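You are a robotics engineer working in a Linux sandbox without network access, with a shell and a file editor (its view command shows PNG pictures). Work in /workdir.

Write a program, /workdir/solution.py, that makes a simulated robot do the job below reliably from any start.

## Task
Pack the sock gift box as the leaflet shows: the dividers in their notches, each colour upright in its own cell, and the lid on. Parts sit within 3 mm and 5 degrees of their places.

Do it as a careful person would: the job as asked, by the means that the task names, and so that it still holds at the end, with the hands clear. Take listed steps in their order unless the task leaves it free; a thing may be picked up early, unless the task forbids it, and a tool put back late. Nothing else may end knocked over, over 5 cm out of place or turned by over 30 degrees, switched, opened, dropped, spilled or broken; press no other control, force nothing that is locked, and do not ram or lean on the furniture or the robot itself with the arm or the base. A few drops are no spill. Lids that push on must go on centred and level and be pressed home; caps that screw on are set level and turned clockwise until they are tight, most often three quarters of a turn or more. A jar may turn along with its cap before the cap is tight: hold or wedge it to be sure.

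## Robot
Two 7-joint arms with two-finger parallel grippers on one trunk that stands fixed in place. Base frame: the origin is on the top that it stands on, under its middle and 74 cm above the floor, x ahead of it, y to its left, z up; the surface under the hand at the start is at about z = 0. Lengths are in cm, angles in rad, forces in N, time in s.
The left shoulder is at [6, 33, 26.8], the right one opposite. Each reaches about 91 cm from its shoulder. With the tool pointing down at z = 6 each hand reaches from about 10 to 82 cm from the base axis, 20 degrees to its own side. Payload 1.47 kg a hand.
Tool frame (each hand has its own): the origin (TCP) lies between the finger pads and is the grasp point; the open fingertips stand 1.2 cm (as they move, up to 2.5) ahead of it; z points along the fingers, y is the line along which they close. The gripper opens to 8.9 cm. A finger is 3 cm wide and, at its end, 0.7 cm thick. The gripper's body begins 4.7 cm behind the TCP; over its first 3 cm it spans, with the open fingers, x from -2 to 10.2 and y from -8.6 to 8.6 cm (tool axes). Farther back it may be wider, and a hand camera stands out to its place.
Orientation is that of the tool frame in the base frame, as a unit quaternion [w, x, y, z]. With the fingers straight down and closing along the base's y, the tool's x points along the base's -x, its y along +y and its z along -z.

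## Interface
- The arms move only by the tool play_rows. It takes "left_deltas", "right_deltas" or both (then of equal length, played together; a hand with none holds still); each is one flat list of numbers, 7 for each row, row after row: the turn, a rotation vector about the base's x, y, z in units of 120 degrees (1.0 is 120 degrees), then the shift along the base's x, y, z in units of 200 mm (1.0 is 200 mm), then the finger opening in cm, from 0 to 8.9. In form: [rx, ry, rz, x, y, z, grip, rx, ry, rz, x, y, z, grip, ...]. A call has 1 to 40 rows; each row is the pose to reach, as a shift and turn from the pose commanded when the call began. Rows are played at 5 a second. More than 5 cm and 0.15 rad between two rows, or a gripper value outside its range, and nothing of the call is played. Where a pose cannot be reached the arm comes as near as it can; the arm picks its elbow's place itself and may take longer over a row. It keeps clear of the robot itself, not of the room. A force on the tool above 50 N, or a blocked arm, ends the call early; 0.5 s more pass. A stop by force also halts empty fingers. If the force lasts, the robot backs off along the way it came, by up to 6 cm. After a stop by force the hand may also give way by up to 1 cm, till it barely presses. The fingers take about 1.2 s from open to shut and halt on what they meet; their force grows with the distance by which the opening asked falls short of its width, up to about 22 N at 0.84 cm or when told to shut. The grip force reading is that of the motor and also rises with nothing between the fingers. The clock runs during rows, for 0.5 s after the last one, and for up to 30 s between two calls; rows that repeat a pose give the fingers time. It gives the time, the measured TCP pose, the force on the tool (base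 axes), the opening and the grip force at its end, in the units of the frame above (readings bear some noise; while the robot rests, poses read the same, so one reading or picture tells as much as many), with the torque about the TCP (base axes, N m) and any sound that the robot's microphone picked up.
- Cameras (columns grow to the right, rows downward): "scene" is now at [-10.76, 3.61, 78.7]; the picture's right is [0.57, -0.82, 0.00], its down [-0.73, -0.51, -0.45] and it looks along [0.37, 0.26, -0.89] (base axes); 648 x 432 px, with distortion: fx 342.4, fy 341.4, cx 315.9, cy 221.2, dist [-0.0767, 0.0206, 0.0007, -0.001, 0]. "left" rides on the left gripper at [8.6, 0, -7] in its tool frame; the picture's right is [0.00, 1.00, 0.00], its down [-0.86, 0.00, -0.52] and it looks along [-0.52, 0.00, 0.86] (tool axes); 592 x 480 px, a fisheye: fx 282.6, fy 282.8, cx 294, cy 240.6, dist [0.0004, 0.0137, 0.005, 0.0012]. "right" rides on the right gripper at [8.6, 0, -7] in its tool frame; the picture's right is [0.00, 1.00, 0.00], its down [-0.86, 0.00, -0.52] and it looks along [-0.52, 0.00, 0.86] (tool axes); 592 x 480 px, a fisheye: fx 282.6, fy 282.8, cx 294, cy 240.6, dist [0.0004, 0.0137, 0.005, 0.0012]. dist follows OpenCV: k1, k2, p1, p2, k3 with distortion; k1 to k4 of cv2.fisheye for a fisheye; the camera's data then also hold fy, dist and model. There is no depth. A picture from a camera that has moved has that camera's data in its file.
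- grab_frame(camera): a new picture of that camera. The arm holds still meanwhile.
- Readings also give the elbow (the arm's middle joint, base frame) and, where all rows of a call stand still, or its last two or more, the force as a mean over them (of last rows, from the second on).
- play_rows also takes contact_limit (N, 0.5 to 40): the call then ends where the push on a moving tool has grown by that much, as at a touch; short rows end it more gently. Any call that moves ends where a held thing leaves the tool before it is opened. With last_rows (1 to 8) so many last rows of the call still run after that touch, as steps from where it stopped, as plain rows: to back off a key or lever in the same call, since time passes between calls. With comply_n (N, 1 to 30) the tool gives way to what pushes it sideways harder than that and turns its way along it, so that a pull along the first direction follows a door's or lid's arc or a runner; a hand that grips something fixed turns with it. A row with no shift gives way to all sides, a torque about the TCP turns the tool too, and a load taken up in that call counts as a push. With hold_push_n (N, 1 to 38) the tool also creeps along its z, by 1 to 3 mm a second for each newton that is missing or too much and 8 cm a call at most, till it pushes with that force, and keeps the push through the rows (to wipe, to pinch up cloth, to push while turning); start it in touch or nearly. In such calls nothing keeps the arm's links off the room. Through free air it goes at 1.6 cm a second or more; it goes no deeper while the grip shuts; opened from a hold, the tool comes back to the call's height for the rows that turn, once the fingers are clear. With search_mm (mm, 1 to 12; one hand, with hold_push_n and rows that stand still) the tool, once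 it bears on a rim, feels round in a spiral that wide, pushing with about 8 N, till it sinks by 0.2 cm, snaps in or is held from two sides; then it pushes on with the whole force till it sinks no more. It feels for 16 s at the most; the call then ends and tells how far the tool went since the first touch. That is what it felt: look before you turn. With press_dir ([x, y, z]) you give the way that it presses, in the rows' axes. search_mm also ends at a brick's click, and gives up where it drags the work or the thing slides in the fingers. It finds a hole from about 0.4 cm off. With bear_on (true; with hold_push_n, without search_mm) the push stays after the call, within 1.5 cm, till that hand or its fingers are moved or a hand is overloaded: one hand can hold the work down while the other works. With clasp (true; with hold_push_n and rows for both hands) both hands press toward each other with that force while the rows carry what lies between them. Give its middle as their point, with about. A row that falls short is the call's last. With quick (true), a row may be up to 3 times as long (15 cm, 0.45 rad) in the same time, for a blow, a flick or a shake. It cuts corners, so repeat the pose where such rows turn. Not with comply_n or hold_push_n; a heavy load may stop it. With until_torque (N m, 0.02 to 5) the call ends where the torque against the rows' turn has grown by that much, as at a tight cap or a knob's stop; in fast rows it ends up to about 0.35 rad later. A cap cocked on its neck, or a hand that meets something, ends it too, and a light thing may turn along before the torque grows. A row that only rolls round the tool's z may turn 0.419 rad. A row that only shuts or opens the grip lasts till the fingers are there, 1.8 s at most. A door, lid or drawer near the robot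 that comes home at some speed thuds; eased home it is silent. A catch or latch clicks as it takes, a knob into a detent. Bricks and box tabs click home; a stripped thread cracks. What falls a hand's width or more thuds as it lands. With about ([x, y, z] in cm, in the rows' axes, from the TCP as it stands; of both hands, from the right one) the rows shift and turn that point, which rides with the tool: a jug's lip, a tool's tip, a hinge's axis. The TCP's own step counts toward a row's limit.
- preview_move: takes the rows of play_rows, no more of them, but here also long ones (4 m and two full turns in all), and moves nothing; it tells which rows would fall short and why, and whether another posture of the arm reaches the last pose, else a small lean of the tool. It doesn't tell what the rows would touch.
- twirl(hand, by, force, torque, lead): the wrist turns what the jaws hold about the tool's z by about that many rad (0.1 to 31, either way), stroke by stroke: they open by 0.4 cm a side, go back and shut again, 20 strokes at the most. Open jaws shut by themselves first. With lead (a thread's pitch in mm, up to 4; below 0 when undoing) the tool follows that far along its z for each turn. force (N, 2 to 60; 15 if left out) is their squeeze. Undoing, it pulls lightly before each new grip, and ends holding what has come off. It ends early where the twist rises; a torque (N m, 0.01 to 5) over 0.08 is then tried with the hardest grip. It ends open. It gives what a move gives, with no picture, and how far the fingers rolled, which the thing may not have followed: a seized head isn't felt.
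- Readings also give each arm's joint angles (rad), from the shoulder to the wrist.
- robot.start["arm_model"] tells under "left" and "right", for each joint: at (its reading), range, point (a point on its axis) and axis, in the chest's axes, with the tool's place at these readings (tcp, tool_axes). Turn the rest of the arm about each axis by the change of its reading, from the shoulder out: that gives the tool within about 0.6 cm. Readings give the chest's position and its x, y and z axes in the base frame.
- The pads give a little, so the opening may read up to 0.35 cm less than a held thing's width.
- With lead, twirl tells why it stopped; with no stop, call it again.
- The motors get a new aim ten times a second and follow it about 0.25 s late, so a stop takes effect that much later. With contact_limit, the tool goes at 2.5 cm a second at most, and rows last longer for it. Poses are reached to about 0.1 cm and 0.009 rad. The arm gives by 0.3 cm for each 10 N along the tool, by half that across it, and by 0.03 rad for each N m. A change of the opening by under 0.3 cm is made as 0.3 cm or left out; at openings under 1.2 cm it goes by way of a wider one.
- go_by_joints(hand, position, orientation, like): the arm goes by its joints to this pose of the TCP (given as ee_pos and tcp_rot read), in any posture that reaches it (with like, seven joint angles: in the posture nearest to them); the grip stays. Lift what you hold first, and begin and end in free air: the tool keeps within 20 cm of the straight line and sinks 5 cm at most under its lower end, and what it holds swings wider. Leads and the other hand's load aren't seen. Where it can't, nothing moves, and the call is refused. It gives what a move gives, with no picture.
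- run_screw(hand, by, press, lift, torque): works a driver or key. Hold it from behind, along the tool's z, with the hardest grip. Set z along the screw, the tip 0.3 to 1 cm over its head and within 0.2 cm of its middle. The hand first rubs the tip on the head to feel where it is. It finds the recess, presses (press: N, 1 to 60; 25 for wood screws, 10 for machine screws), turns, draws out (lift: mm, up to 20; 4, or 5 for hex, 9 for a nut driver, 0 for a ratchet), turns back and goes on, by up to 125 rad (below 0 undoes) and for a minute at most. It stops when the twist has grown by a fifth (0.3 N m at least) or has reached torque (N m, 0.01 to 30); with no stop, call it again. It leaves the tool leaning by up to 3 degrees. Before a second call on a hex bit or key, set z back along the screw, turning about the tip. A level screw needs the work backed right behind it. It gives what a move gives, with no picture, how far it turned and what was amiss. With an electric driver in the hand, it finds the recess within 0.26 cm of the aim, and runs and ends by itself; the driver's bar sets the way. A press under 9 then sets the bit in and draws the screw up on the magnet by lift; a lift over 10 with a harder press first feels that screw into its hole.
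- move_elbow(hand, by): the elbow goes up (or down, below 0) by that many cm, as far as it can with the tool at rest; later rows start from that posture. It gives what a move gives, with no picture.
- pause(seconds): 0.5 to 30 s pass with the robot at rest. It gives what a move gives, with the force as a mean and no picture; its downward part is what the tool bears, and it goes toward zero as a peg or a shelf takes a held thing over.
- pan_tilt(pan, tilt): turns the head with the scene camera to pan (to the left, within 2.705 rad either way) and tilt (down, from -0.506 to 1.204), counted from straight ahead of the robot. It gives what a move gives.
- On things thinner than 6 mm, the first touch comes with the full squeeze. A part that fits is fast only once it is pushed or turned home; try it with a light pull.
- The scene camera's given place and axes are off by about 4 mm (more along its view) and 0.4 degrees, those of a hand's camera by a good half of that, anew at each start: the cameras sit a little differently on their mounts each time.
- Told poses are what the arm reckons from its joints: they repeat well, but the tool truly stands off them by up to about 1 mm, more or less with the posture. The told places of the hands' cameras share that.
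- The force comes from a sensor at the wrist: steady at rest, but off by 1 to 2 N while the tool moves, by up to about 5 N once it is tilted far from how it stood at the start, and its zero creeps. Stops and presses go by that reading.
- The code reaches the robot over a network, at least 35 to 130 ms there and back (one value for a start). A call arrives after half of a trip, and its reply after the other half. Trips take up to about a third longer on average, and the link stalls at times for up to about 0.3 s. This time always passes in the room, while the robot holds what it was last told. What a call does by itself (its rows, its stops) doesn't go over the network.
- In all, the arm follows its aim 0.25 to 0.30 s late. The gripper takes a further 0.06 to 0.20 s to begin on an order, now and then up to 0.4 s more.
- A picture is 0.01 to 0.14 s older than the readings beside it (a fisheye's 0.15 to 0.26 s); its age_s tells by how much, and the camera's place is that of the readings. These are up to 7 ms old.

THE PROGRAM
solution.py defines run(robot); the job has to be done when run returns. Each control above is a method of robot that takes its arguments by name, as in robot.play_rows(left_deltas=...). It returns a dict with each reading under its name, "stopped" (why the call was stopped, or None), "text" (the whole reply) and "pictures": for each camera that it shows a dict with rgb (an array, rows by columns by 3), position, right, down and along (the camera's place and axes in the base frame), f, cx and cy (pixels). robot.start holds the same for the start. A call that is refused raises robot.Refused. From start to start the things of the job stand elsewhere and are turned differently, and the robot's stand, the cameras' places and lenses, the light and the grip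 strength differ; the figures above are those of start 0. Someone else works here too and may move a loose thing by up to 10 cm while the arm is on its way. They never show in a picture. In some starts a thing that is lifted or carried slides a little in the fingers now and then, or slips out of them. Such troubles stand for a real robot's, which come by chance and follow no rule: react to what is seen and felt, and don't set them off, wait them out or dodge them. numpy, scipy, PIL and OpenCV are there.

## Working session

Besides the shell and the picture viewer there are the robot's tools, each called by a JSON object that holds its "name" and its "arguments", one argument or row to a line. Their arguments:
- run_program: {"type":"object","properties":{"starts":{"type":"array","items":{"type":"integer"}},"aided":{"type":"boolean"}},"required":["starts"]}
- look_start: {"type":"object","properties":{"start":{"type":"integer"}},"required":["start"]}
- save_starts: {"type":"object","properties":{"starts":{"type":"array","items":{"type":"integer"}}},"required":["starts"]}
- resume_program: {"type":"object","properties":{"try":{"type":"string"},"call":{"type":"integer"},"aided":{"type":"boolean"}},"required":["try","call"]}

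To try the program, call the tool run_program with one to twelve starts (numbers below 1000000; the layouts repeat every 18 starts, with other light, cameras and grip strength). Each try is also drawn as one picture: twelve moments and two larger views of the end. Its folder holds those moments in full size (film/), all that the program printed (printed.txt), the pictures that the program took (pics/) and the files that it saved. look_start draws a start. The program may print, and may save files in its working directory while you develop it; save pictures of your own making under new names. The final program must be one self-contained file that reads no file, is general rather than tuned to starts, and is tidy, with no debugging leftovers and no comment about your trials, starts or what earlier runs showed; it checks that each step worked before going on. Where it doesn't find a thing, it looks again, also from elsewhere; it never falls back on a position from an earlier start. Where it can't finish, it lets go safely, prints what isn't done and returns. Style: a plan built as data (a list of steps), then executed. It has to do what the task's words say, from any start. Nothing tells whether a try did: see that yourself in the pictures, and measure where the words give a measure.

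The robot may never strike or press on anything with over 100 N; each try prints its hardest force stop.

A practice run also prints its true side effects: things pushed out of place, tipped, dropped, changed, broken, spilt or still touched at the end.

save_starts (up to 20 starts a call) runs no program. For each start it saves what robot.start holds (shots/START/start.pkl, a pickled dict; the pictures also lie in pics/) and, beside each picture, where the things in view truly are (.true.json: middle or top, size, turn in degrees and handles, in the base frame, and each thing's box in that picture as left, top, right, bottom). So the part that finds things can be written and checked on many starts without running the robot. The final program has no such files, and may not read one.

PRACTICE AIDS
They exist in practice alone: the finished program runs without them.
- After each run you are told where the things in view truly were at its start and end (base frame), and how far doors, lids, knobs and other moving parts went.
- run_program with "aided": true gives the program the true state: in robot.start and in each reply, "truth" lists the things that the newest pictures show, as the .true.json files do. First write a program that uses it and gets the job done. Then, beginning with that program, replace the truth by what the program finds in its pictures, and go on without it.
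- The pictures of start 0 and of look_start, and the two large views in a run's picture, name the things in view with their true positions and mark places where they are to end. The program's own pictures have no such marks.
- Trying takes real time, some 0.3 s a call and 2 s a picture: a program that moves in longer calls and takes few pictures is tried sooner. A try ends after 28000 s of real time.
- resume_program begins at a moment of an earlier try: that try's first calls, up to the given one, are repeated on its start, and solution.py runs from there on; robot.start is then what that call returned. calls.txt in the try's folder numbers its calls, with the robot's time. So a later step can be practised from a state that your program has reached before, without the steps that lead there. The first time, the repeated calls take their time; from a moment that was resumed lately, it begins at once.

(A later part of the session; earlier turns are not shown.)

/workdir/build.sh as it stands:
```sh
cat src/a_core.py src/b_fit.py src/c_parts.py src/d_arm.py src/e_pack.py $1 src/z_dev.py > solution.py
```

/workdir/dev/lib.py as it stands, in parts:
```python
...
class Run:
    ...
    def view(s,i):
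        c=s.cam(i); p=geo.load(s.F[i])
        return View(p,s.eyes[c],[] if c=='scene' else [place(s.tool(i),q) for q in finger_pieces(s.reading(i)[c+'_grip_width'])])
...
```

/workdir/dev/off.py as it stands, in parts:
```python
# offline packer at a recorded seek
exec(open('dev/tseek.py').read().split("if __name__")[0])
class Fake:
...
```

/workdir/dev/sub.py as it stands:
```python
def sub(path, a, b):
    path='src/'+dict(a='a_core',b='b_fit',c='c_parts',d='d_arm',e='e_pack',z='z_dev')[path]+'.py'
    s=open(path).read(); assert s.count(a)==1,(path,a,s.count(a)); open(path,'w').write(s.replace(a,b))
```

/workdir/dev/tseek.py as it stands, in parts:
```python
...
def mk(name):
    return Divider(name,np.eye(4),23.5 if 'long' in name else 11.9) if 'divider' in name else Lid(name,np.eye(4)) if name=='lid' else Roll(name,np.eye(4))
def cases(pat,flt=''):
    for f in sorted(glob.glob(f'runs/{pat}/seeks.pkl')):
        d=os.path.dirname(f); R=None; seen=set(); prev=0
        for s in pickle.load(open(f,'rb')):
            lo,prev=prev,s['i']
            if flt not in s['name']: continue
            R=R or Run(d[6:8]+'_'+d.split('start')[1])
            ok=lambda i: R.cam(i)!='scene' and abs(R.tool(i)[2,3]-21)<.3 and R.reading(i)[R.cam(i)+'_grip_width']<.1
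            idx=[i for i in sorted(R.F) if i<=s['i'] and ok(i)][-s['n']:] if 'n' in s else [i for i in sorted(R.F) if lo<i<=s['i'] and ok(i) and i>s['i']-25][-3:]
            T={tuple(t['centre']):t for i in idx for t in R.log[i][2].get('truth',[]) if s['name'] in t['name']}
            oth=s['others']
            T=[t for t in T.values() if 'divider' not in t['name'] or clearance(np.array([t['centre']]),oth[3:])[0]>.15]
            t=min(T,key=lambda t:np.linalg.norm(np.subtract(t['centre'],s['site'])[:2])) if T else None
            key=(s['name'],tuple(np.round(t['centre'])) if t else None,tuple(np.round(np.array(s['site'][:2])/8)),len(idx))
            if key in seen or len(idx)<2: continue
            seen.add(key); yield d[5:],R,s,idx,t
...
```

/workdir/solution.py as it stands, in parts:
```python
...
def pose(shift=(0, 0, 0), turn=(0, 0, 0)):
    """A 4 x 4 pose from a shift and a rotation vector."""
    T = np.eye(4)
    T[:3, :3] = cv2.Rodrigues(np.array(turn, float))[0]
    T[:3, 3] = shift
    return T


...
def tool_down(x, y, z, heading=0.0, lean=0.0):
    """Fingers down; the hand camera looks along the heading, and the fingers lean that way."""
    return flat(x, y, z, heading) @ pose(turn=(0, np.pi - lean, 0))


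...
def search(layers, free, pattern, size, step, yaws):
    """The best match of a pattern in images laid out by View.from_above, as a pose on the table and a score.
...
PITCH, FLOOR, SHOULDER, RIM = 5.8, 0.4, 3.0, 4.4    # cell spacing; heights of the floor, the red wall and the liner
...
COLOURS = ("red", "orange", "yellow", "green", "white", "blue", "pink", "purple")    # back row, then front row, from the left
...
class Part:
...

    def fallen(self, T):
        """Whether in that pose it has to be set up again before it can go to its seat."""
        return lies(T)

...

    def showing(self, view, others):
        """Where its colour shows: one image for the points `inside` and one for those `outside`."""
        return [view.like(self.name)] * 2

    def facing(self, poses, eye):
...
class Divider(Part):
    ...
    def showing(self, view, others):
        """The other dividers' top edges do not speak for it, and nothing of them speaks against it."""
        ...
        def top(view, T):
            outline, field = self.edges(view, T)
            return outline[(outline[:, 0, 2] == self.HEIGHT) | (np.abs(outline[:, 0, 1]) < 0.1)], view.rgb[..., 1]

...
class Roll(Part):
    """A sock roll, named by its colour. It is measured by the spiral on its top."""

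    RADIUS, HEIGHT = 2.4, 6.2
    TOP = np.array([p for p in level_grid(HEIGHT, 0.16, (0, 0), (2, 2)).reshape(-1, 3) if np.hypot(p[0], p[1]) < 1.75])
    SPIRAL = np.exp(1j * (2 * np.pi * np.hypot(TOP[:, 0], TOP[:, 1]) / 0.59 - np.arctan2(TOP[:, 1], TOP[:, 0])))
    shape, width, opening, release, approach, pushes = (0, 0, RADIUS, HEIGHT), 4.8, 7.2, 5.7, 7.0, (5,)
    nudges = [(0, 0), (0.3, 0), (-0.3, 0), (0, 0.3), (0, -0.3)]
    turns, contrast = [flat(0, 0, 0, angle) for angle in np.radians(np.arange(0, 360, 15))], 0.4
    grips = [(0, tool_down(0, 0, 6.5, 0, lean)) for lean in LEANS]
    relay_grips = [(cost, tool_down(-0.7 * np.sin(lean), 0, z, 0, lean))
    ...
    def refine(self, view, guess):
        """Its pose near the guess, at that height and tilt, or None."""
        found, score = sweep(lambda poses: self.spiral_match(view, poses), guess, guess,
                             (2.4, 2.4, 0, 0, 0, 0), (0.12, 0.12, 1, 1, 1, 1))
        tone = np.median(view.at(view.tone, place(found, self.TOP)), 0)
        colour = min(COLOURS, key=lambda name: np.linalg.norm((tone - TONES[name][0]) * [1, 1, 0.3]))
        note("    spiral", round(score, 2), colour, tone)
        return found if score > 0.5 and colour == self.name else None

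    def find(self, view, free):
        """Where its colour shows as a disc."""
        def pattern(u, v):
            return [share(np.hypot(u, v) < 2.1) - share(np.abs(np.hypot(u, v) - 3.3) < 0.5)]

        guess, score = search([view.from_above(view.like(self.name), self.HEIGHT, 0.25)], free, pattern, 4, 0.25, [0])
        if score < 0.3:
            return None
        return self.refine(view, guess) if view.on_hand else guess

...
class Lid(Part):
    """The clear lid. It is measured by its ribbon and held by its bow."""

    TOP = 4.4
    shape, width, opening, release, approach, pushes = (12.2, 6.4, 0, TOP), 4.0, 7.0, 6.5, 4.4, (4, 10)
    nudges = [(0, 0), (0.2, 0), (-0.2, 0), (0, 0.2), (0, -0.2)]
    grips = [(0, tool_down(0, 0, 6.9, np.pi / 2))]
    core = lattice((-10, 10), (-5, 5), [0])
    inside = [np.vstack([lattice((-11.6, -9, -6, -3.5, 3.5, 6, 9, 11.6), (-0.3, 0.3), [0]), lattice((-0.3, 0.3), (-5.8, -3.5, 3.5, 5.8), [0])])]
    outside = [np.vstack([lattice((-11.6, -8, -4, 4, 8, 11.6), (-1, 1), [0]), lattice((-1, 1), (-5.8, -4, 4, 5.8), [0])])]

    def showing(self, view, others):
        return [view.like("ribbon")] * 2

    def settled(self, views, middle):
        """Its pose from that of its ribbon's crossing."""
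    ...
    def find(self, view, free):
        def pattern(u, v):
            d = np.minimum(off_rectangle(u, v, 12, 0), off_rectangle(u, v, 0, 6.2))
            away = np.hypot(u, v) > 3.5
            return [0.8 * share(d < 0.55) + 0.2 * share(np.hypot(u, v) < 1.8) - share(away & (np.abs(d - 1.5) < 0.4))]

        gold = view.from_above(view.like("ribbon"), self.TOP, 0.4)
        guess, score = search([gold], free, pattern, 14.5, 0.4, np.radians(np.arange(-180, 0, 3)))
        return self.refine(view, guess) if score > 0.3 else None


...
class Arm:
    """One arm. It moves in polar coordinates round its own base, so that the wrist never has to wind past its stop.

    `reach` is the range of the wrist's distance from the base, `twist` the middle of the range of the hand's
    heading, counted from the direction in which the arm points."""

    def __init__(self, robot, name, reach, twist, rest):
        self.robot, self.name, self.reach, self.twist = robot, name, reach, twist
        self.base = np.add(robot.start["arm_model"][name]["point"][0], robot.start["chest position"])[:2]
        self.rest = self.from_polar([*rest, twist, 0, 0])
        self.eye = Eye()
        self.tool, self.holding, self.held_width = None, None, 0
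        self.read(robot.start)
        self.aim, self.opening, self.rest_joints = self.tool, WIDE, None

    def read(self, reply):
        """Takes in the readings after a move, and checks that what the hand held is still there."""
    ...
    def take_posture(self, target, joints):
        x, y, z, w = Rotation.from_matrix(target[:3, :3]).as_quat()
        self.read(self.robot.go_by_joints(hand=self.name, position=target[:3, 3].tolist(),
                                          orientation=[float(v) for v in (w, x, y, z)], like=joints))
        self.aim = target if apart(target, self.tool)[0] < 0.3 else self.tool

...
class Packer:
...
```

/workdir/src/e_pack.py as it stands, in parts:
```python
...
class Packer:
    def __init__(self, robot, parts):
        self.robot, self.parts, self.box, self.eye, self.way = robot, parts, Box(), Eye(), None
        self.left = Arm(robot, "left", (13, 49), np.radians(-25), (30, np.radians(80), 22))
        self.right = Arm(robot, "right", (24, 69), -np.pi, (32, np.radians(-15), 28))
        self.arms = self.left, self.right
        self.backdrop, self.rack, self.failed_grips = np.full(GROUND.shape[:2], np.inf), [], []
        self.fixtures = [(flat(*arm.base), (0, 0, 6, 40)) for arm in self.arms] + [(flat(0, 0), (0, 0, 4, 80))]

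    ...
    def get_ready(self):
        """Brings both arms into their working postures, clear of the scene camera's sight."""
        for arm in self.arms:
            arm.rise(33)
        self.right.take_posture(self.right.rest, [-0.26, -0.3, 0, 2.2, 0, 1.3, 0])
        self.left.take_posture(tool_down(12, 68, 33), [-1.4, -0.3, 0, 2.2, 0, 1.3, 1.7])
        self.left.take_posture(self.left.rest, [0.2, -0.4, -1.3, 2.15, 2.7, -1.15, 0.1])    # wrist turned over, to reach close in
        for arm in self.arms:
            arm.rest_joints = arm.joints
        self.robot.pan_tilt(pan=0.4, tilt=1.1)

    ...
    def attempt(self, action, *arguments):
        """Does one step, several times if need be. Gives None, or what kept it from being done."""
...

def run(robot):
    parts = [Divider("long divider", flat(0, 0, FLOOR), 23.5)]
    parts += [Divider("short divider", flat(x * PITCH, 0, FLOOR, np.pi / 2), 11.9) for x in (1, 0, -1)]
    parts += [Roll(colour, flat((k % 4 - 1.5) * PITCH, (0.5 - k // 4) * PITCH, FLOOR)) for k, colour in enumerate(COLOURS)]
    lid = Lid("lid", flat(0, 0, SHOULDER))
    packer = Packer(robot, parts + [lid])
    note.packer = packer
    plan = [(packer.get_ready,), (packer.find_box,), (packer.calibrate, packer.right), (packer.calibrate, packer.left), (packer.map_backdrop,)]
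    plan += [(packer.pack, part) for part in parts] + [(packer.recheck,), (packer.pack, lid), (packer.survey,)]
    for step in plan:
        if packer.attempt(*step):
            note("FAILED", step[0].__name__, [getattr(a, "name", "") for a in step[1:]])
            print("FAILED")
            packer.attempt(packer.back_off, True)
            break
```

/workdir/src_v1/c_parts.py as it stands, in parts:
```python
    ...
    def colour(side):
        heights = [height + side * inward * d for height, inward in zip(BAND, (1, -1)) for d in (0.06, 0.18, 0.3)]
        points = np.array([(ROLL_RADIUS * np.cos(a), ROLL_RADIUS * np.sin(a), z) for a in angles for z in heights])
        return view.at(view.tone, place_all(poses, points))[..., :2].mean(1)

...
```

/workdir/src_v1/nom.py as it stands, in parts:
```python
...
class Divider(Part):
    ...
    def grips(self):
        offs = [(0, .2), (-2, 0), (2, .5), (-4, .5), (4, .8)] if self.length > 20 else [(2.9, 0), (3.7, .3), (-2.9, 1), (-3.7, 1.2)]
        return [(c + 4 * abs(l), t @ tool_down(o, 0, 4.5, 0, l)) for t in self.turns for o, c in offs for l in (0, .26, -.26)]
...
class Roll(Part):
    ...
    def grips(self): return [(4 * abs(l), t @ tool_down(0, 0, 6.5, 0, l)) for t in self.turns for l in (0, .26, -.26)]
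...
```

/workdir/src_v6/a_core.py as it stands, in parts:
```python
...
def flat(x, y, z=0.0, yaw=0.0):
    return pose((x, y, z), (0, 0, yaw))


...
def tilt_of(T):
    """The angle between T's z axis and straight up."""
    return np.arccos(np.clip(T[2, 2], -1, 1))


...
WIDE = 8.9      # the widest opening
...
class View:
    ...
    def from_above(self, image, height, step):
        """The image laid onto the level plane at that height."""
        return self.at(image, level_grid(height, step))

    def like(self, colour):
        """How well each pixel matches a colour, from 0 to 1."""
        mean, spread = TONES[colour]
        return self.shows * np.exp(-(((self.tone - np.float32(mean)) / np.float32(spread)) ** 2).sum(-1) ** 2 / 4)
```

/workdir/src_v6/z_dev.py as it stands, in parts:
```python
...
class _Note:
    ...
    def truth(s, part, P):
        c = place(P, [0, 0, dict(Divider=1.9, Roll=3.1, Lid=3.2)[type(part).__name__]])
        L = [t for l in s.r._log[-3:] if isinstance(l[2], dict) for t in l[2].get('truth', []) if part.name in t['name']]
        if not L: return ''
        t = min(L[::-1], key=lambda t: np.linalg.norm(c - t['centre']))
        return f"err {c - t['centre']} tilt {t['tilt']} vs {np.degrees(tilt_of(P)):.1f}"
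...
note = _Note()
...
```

View /workdir/out/z.png

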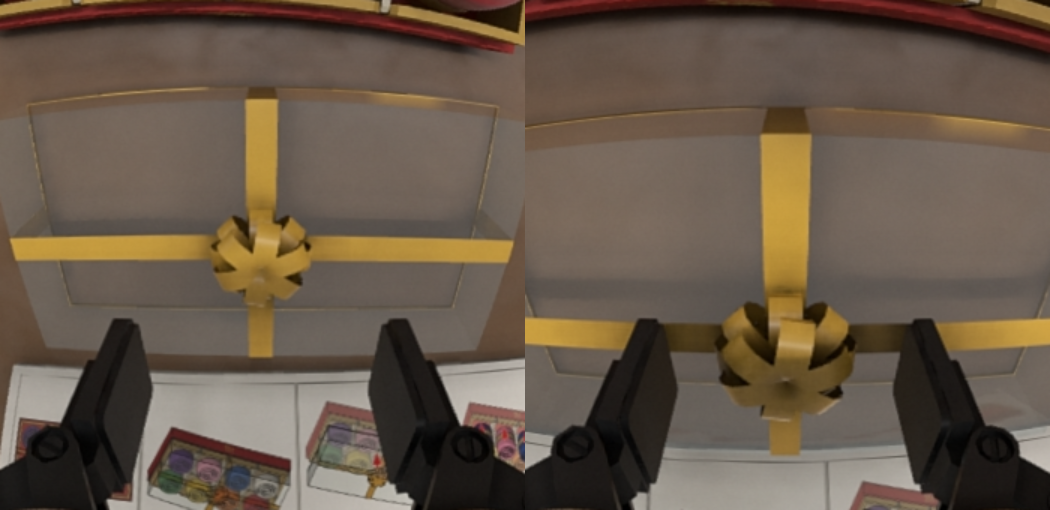

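```bash
cd /workdir && cat > /tmp/e6.py <<'E'
exec(open('dev/sub.py').read())
sub('c','''    grips = [(0, tool_down(0, 0, 6.9, np.pi / 2))]
''','''    grips = [(3 * abs(turn), tool_down(0, 0, 6.9, np.pi / 2 + turn)) for turn in (0, 0.6, -0.6, 1.2, -1.2)]
''')
E
python /tmp/e6.py; sh build.sh; cat >> solution.py <<'F'
_pack = Packer.pack
def _only_lid(s, part):
    if isinstance(part, Lid):
        k = 1 + int(s.box.pose[1, 3] > 22) + 2 * int(s.box.pose[0, 3] > 25.8)
        part.grips = Lid.grips[k:k + 1]; print('grip', k)
        return _pack(s, part)
Packer.pack = _only_lid; Packer.recheck = lambda s: None
F
```

```text
(no output)
```

{"name": "run_program", "arguments": {
  "starts": [3,12,17,5],
  "aided": true
}}

```text
start 3: the program ran to its end; ended at 112 s after 52 calls; force stops 0; side effects: none; picture: runs/029_start3/film.png
truly, at the start (base frame, cm): sock box middle [23.2, 15.5, 2.2], turned -95.0 degrees; long divider middle [35.5, 44.6, 3.1], turned -92.0 degrees; short divider middle [25.3, 44.9, 3.1], turned -92.0 degrees; short divider middle [28.7, 44.8, 3.1], turned -92.0 degrees; short divider middle [32.1, 44.7, 3.1], turned -92.0 degrees; red sock roll middle [37.0, -20.8, 3.1], turned -75.0 degrees; orange sock roll middle [9.0, -8.1, 3.1], turned -51.0 degrees; yellow sock roll middle [40.1, -12.5, 3.1], turned 22.0 degrees; green sock roll middle [21.1, -2.5, 3.1], turned 43.0 degrees; white sock roll middle [29.9, -1.4, 3.1], turned 96.0 degrees; blue sock roll middle [42.1, -1.3, 3.1], turned 170.0 degrees; pink sock roll middle [21.3, -12.9, 3.1], turned 169.0 degrees; purple sock roll middle [30.0, -12.8, 3.1], turned -115.0 degrees; sock box lid middle [40.4, 17.7, 3.2], turned -91.0 degrees; leaflet middle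 [60.6, 12.4, 13.3], turned -90.0 degrees; slotted block middle [30.4, 44.7, 1.2], turned -92.0 degrees
truly, at the end (base frame, cm): sock box middle [23.2, 15.5, 2.2], turned -95.0 degrees; long divider middle [35.5, 44.6, 3.1], turned -92.0 degrees; short divider middle [25.3, 44.9, 3.1], turned -92.0 degrees; short divider middle [28.7, 44.8, 3.1], turned -92.0 degrees; short divider middle [32.1, 44.7, 3.1], turned -92.0 degrees; red sock roll middle [37.0, -20.8, 3.1], turned -75.0 degrees; orange sock roll middle [9.0, -8.1, 3.1], turned -51.0 degrees; yellow sock roll middle [40.1, -12.5, 3.1], turned 22.0 degrees; green sock roll middle [21.1, -2.5, 3.1], turned 43.0 degrees; white sock roll middle [29.9, -1.4, 3.1], turned 96.0 degrees; blue sock roll middle [42.1, -1.3, 3.1], turned 170.0 degrees; pink sock roll middle [21.3, -12.9, 3.1], turned 169.0 degrees; purple sock roll middle [30.0, -12.8, 3.1], turned -115.0 degrees; sock box lid middle [23.1, 15.5, 6.2], turned -95.0 degrees; taped stock carton middle [58.0, -36.0, 6.5], turned -88.0 degrees; slotted block middle [30.4, 44.7, 1.2], turned -92.0 degrees
grip 1
cpu 5

start 12: the program ran to its end; ended at 107 s after 52 calls; force stops 0; side effects: none; picture: runs/029_start12/film.png
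truly, at the start (base frame, cm): sock box middle [24.5, 32.5, 2.2], turned -88.0 degrees; long divider middle [32.1, 60.3, 3.1], turned -77.0 degrees; short divider middle [22.1, 58.1, 3.1], turned -77.0 degrees; short divider middle [25.5, 58.8, 3.1], turned -77.0 degrees; short divider middle [28.8, 59.6, 3.1], turned -77.0 degrees; red sock roll middle [36.1, -6.6, 3.1], turned -122.0 degrees; orange sock roll middle [27.8, -6.3, 3.1], turned -74.0 degrees; yellow sock roll middle [46.1, 11.5, 3.1], turned 5.0 degrees; green sock roll middle [9.5, 20.8, 3.1], turned 82.0 degrees; white sock roll middle [24.7, 11.5, 3.1], turned 97.0 degrees; blue sock roll middle [37.7, 16.2, 3.1], turned 168.0 degrees; pink sock roll middle [16.0, 5.4, 3.1], turned -173.0 degrees; purple sock roll middle [37.6, 6.7, 3.1], turned -83.0 degrees; sock box lid middle [42.3, 34.0, 3.2], turned -90.0 degrees; taped stock carton middle [58.0, -21.0, 6.5], turned -88.0 degrees; slotted block middle [27.1, 59.2, 1.2], turned -77.0 degrees
truly, at the end (base frame, cm): sock box middle [24.6, 32.4, 2.2], turned -88.0 degrees; long divider middle [32.1, 60.3, 3.1], turned -77.0 degrees; short divider middle [22.1, 58.1, 3.1], turned -77.0 degrees; short divider middle [25.5, 58.8, 3.1], turned -77.0 degrees; short divider middle [28.8, 59.6, 3.1], turned -77.0 degrees; red sock roll middle [36.1, -6.6, 3.1], turned -122.0 degrees; orange sock roll middle [27.8, -6.3, 3.1], turned -74.0 degrees; yellow sock roll middle [46.1, 11.5, 3.1], turned 5.0 degrees; green sock roll middle [9.5, 20.8, 3.1], turned 82.0 degrees; white sock roll middle [24.7, 11.5, 3.1], turned 97.0 degrees; blue sock roll middle [37.7, 16.2, 3.1], turned 168.0 degrees; pink sock roll middle [16.0, 5.4, 3.1], turned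 -173.0 degrees; purple sock roll middle [37.6, 6.7, 3.1], turned -83.0 degrees; sock box lid middle [24.7, 32.3, 6.2], turned -88.0 degrees; slotted block middle [27.1, 59.2, 1.2], turned -77.0 degrees; taped stock carton middle [58.0, -21.0, 6.5], turned -88.0 degrees
grip 2
cpu 5

start 17: the program ran to its end; ended at 116 s after 54 calls; force stops 0; side effects: none; picture: runs/029_start17/film.png
truly, at the start (base frame, cm): sock box middle [27.2, 18.9, 2.2], turned -89.0 degrees; long divider middle [35.8, 47.5, 3.1], turned -64.0 degrees; short divider middle [26.7, 42.9, 3.1], turned -64.0 degrees; short divider middle [29.7, 44.5, 3.1], turned -64.0 degrees; short divider middle [32.7, 46.0, 3.1], turned -64.0 degrees; red sock roll middle [30.3, -14.7, 3.1], turned -80.0 degrees; orange sock roll middle [13.0, -5.6, 3.1], turned -32.0 degrees; yellow sock roll middle [39.6, -7.0, 3.1], turned 3.0 degrees; green sock roll middle [16.0, 8.7, 3.1], turned 74.0 degrees; white sock roll middle [25.3, 1.6, 3.1], turned 84.0 degrees; blue sock roll middle [41.0, 0.5, 3.1], turned 174.0 degrees; pink sock roll middle [21.6, -9.0, 3.1], turned -172.0 degrees; purple sock roll middle [29.8, -7.0, 3.1], turned -118.0 degrees; sock box lid middle [42.5, 22.0, 3.2], turned -90.0 degrees; leaflet middle [60.7, 16.9, 13.3], turned -92.0 degrees; slotted block middle [31.2, 45.2, 1.2], turned -64.0 degrees
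truly, at the end (base frame, cm): sock box middle [27.2, 18.9, 2.2], turned -89.0 degrees; long divider middle [35.8, 47.5, 3.1], turned -64.0 degrees; short divider middle [26.7, 42.9, 3.1], turned -64.0 degrees; short divider middle [29.7, 44.5, 3.1], turned -64.0 degrees; short divider middle [32.7, 46.0, 3.1], turned -64.0 degrees; red sock roll middle [30.3, -14.7, 3.1], turned -80.0 degrees; orange sock roll middle [13.0, -5.6, 3.1], turned -32.0 degrees; yellow sock roll middle [39.6, -7.0, 3.1], turned 3.0 degrees; green sock roll middle [16.0, 8.7, 3.1], turned 74.0 degrees; white sock roll middle [25.3, 1.6, 3.1], turned 84.0 degrees; blue sock roll middle [41.0, 0.5, 3.1], turned 174.0 degrees; pink sock roll middle [21.6, -9.0, 3.1], turned -172.0 degrees; purple sock roll middle [29.8, -7.0, 3.1], turned -118.0 degrees; sock box lid middle [27.2, 19.0, 6.2], turned -89.0 degrees; taped stock carton middle [58.0, -31.0, 6.5], turned -88.0 degrees; slotted block middle [31.2, 45.2, 1.2], turned -64.0 degrees
grip 3
cpu 5

start 5: the program ran to its end; ended at 105 s after 50 calls; force stops 0; side effects: none; picture: runs/029_start5/film.png
truly, at the start (base frame, cm): sock box middle [26.6, 31.3, 2.2], turned -91.0 degrees; long divider middle [38.3, 61.4, 3.1], turned -87.0 degrees; short divider middle [28.1, 60.9, 3.1], turned -87.0 degrees; short divider middle [31.5, 61.0, 3.1], turned -87.0 degrees; short divider middle [34.9, 61.2, 3.1], turned -87.0 degrees; red sock roll middle [34.5, -4.4, 3.1], turned -105.0 degrees; orange sock roll middle [24.3, -4.9, 3.1], turned -23.0 degrees; yellow sock roll middle [47.5, 3.9, 3.1], turned -15.0 degrees; green sock roll middle [10.6, 15.4, 3.1], turned 30.0 degrees; white sock roll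 middle [26.8, 11.7, 3.1], turned 98.0 degrees; blue sock roll middle [40.7, 13.7, 3.1], turned 123.0 degrees; pink sock roll middle [15.9, 3.2, 3.1], turned 155.0 degrees; purple sock roll middle [37.0, 5.3, 3.1], turned -126.0 degrees; sock box lid middle [42.5, 32.0, 3.2], turned -90.0 degrees; taped stock carton middle [58.0, -21.0, 6.5], turned -88.0 degrees; leaflet middle [61.0, 29.9, 13.3], turned -90.0 degrees
truly, at the end (base frame, cm): sock box middle [26.7, 31.3, 2.2], turned -91.0 degrees; long divider middle [38.3, 61.4, 3.1], turned -87.0 degrees; short divider middle [28.1, 60.9, 3.1], turned -87.0 degrees; short divider middle [31.5, 61.0, 3.1], turned -87.0 degrees; short divider middle [34.9, 61.2, 3.1], turned -87.0 degrees; red sock roll middle [34.5, -4.4, 3.1], turned -105.0 degrees; orange sock roll middle [24.3, -4.9, 3.1], turned -23.0 degrees; yellow sock roll middle [47.5, 3.9, 3.1], turned -15.0 degrees; green sock roll middle [10.6, 15.4, 3.1], turned 30.0 degrees; white sock roll middle [26.8, 11.7, 3.1], turned 98.0 degrees; blue sock roll middle [40.7, 13.7, 3.1], turned 123.0 degrees; pink sock roll middle [15.9, 3.2, 3.1], turned 155.0 degrees; purple sock roll middle [37.0, 5.3, 3.1], turned -126.0 degrees; sock box lid middle [26.7, 31.4, 6.2], turned -90.0 degrees; slotted block middle [33.2, 61.1, 1.2], turned -87.0 degrees; taped stock carton middle [58.0, -21.0, 6.5], turned -88.0 degrees
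grip 4
cpu 5
```

```bash
cd /workdir && for d in runs/029_*; do echo $d; grep -v -E "calibrated|spiral|top " $d/notes.txt | cut -c1-140; done
```

```text
runs/029_start12
31 lid left cost 2.3  
42     support 1.00
42   in hand [ 0.21  0.03 -0.16] -0.1 err [-0.22  0.15  0.18] tilt 0 vs 0.1
44   STOPPED 0.25 (0, 0) 4
45   STOPPED 0.24 (0, 0) 10
49   check (([ 0.1 ,  0.04, -0.01]), 'err [-0.11  0.1  -0.01] tilt 0 vs 0.0')
runs/029_start17
31 lid left cost 4.7  
43     support 0.94
43   in hand [-0.1  -0.01  0.14] 0.3 err [-0.05  0.04 -0.11] tilt 0 vs 0.0
50   check (([-0.1 ,  0.02, -0.01]), 'err [-0.07  0.17 -0.01] tilt 0 vs 0.0')
runs/029_start3
31 lid left cost 1.8  
42     support 0.95
42   in hand [-0.08 -0.04  0.14] -0.6 err [ 0.05  0.04 -0.13] tilt 0 vs 0.7
49   check (([ 0.09, -0.09, -0.  ]), 'err [ 0.04  0.01 -0.  ] tilt 0 vs 0.0')
runs/029_start5
29 lid left cost 4.7  
40     support 0.88
40   in hand [-0.12 -0.01  0.21] 0.1 err [-0.01 -0.12 -0.19] tilt 0 vs 0.2
47   check (([-0.13, -0.02, -0.  ]), 'err [-0.06  0.   -0.  ] tilt 0 vs 0.0')
```

```bash
cd /workdir && cat > /tmp/e7.py <<'E'
exec(open('dev/sub.py').read())
s=open('src/e_pack.py').read()
s=s[:s.index("def run(robot):")]+'''def run(robot):
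    dividers = [Divider("long divider", flat(0, 0, FLOOR), 23.5)]
    dividers += [Divider("short divider", flat(x * PITCH, 0, FLOOR, np.pi / 2), 11.9) for x in (1, 0, -1)]
    rolls = [Roll(colour, flat((k % 4 - 1.5) * PITCH, (0.5 - k // 4) * PITCH, FLOOR)) for k, colour in enumerate(COLOURS)]
    lid = Lid("lid", flat(0, 0, SHOULDER))
    packer = Packer(robot, dividers + rolls + [lid])
    note.packer = packer
    plan = [("bring the arms into their working postures", packer.get_ready),
            ("find the box", packer.find_box),
            ("calibrate the right hand's camera", packer.calibrate, packer.right),
            ("calibrate the left hand's camera", packer.calibrate, packer.left),
            ("map what stands beyond the work", packer.map_backdrop),
            *((f"set a {part.name} into its notches", packer.pack, part) for part in dividers),
            *((f"stand the {part.name} in its cell", packer.pack, part) for part in rolls),
            ("check all rolls once more", packer.recheck),
            ("put the lid on", packer.pack, lid),
            ("take the hands clear", packer.make_way)]
    for number, (_, action, *arguments) in enumerate(plan):
        reason = packer.attempt(action, *arguments)
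        if reason:
            note("FAILED", plan[number][0])
            packer.attempt(packer.back_off, True)
            print(f"Stopped: {reason}. Not done: {'; '.join(step[0] for step in plan[number:])}.")
            return
    print("The box is packed and closed.")
'''
open('src/e_pack.py','w').write(s)
sub('c','''    """A sock roll, named by its colour. It is measured by the spiral on its top."""
''','''    """A sock roll. It is told by its colour and measured by the spiral on its top."""
''')
sub('c','''    def fallen(self, T):
        return tilt_of(T) > 0.1 or T[2, 3] > 1
''','''    def __init__(self, colour, seat):
        super().__init__(f"{colour} roll", seat)
        self.colour = colour

    def fallen(self, T):
        return tilt_of(T) > 0.1 or T[2, 3] > 1
''')
sub('c','return [view.like(self.name)] * 2','return [view.like(self.colour)] * 2')
sub('c','colour == self.name else','colour == self.colour else')
sub('c','view.from_above(view.like(self.name), self.HEIGHT','view.from_above(view.like(self.colour), self.HEIGHT')
sub('c','''    def showing(self, view, others):
        return [view.like("ribbon")] * 2

''','')
sub('c','''    TOP = 4.4
''','''    TOP, colour = 4.4, "ribbon"
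''')
sub('c','gold = view.from_above(view.like("ribbon"), self.TOP, 0.4)','gold = view.from_above(view.like(self.colour), self.TOP, 0.4)')
sub('d','''    heading, counted from the direction in which the arm points."""

    def __init__(self, robot, name, reach, twist, rest):''','''    heading, counted from the direction in which the arm points. It rests at the polar place `rest`, in the posture `rest_joints`."""

    def __init__(self, robot, name, reach, twist, rest, rest_joints):''')
sub('d','self.tool, WIDE, None\n','self.tool, WIDE, rest_joints\n')
sub('e','''        self.left = Arm(robot, "left", (13, 49), np.radians(-25), (30, np.radians(80), 22))
        self.right = Arm(robot, "right", (24, 69), -np.pi, (32, np.radians(-15), 28))
''','''        # The left arm works with its wrist turned over, which lets it reach close in.
        self.left = Arm(robot, "left", (13, 49), np.radians(-25), (30, np.radians(80), 22), [0.2, -0.4, -1.3, 2.15, 2.7, -1.15, 0.1])
        self.right = Arm(robot, "right", (24, 69), -np.pi, (32, np.radians(-15), 28), [-0.26, -0.3, 0, 2.2, 0, 1.3, 0])
''')
sub('e','''        self.right.take_posture(self.right.rest, [-0.26, -0.3, 0, 2.2, 0, 1.3, 0])
        self.left.take_posture(tool_down(12, 68, 33), [-1.4, -0.3, 0, 2.2, 0, 1.3, 1.7])
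        self.left.take_posture(self.left.rest, [0.2, -0.4, -1.3, 2.15, 2.7, -1.15, 0.1])    # wrist turned over, to reach close in
''','''        self.right.take_posture(self.right.rest, self.right.rest_joints)
        self.left.take_posture(tool_down(12, 68, 33), [-1.4, -0.3, 0, 2.2, 0, 1.3, 1.7])
        self.left.take_posture(self.left.rest, self.left.rest_joints)
''')
s=open('src/z_dev.py').read().replace("part.name in t['name']","part.name.replace(' roll', '') in t['name']"); open('src/z_dev.py','w').write(s)
s=open('dev/tseek.py').read().replace("s['name'] in t['name']","s['name'].replace(' roll','') in t['name']").replace("Roll(name,","Roll(name.split()[0],"); open('dev/tseek.py','w').write(s)
s=open('src/a_core.py').read()
open('src/a_core.py','w').write('''"""Packs the sock gift box as its leaflet shows: the long divider, the three short ones, eight rolls by colour, and the lid.

Every part is found in the pictures and measured again just before it is gripped. Over the box it is measured in the
hand, together with the box, then lowered by touch, and checked in its seat. A step that fails looks afresh and tries
again; a part that has slipped is sought from several sides and stood up from hand to hand.

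Lengths are in cm, angles in rad, and poses are 4 x 4 matrices in the base frame."""

'''+s)
E
python /tmp/e7.py
cat > final.py <<'E'
# builds the final solution.py: sources without the development notes
import re,ast,sys
src=''.join(open(f'src/{n}.py').read() for n in 'a_core b_fit c_parts d_arm e_pack'.split())
out=[l for l in src.split('\n') if not re.match(r'\s*(if .*: )?note[(.]',l)]
text='\n'.join(out); ast.parse(text); assert not re.search(r'\bnote[(.]',text)
open(sys.argv[1] if len(sys.argv)>1 else 'solution.py','w').write(text); print(len(out),'lines; longest',max(map(len,out)))
E
python final.py; python -m pyflakes solution.py 2>&1 | head; grep -n -i "note" solution.py | head
```

```text
1669 lines; longest 156
python3.13: No module named pyflakes
1149:        """Notes roughly where the box, the lid and the loose rolls are now."""
1163:        """Notes how far each place is from the big things that stand beyond the work, such as the leaflet and cartons."""
```

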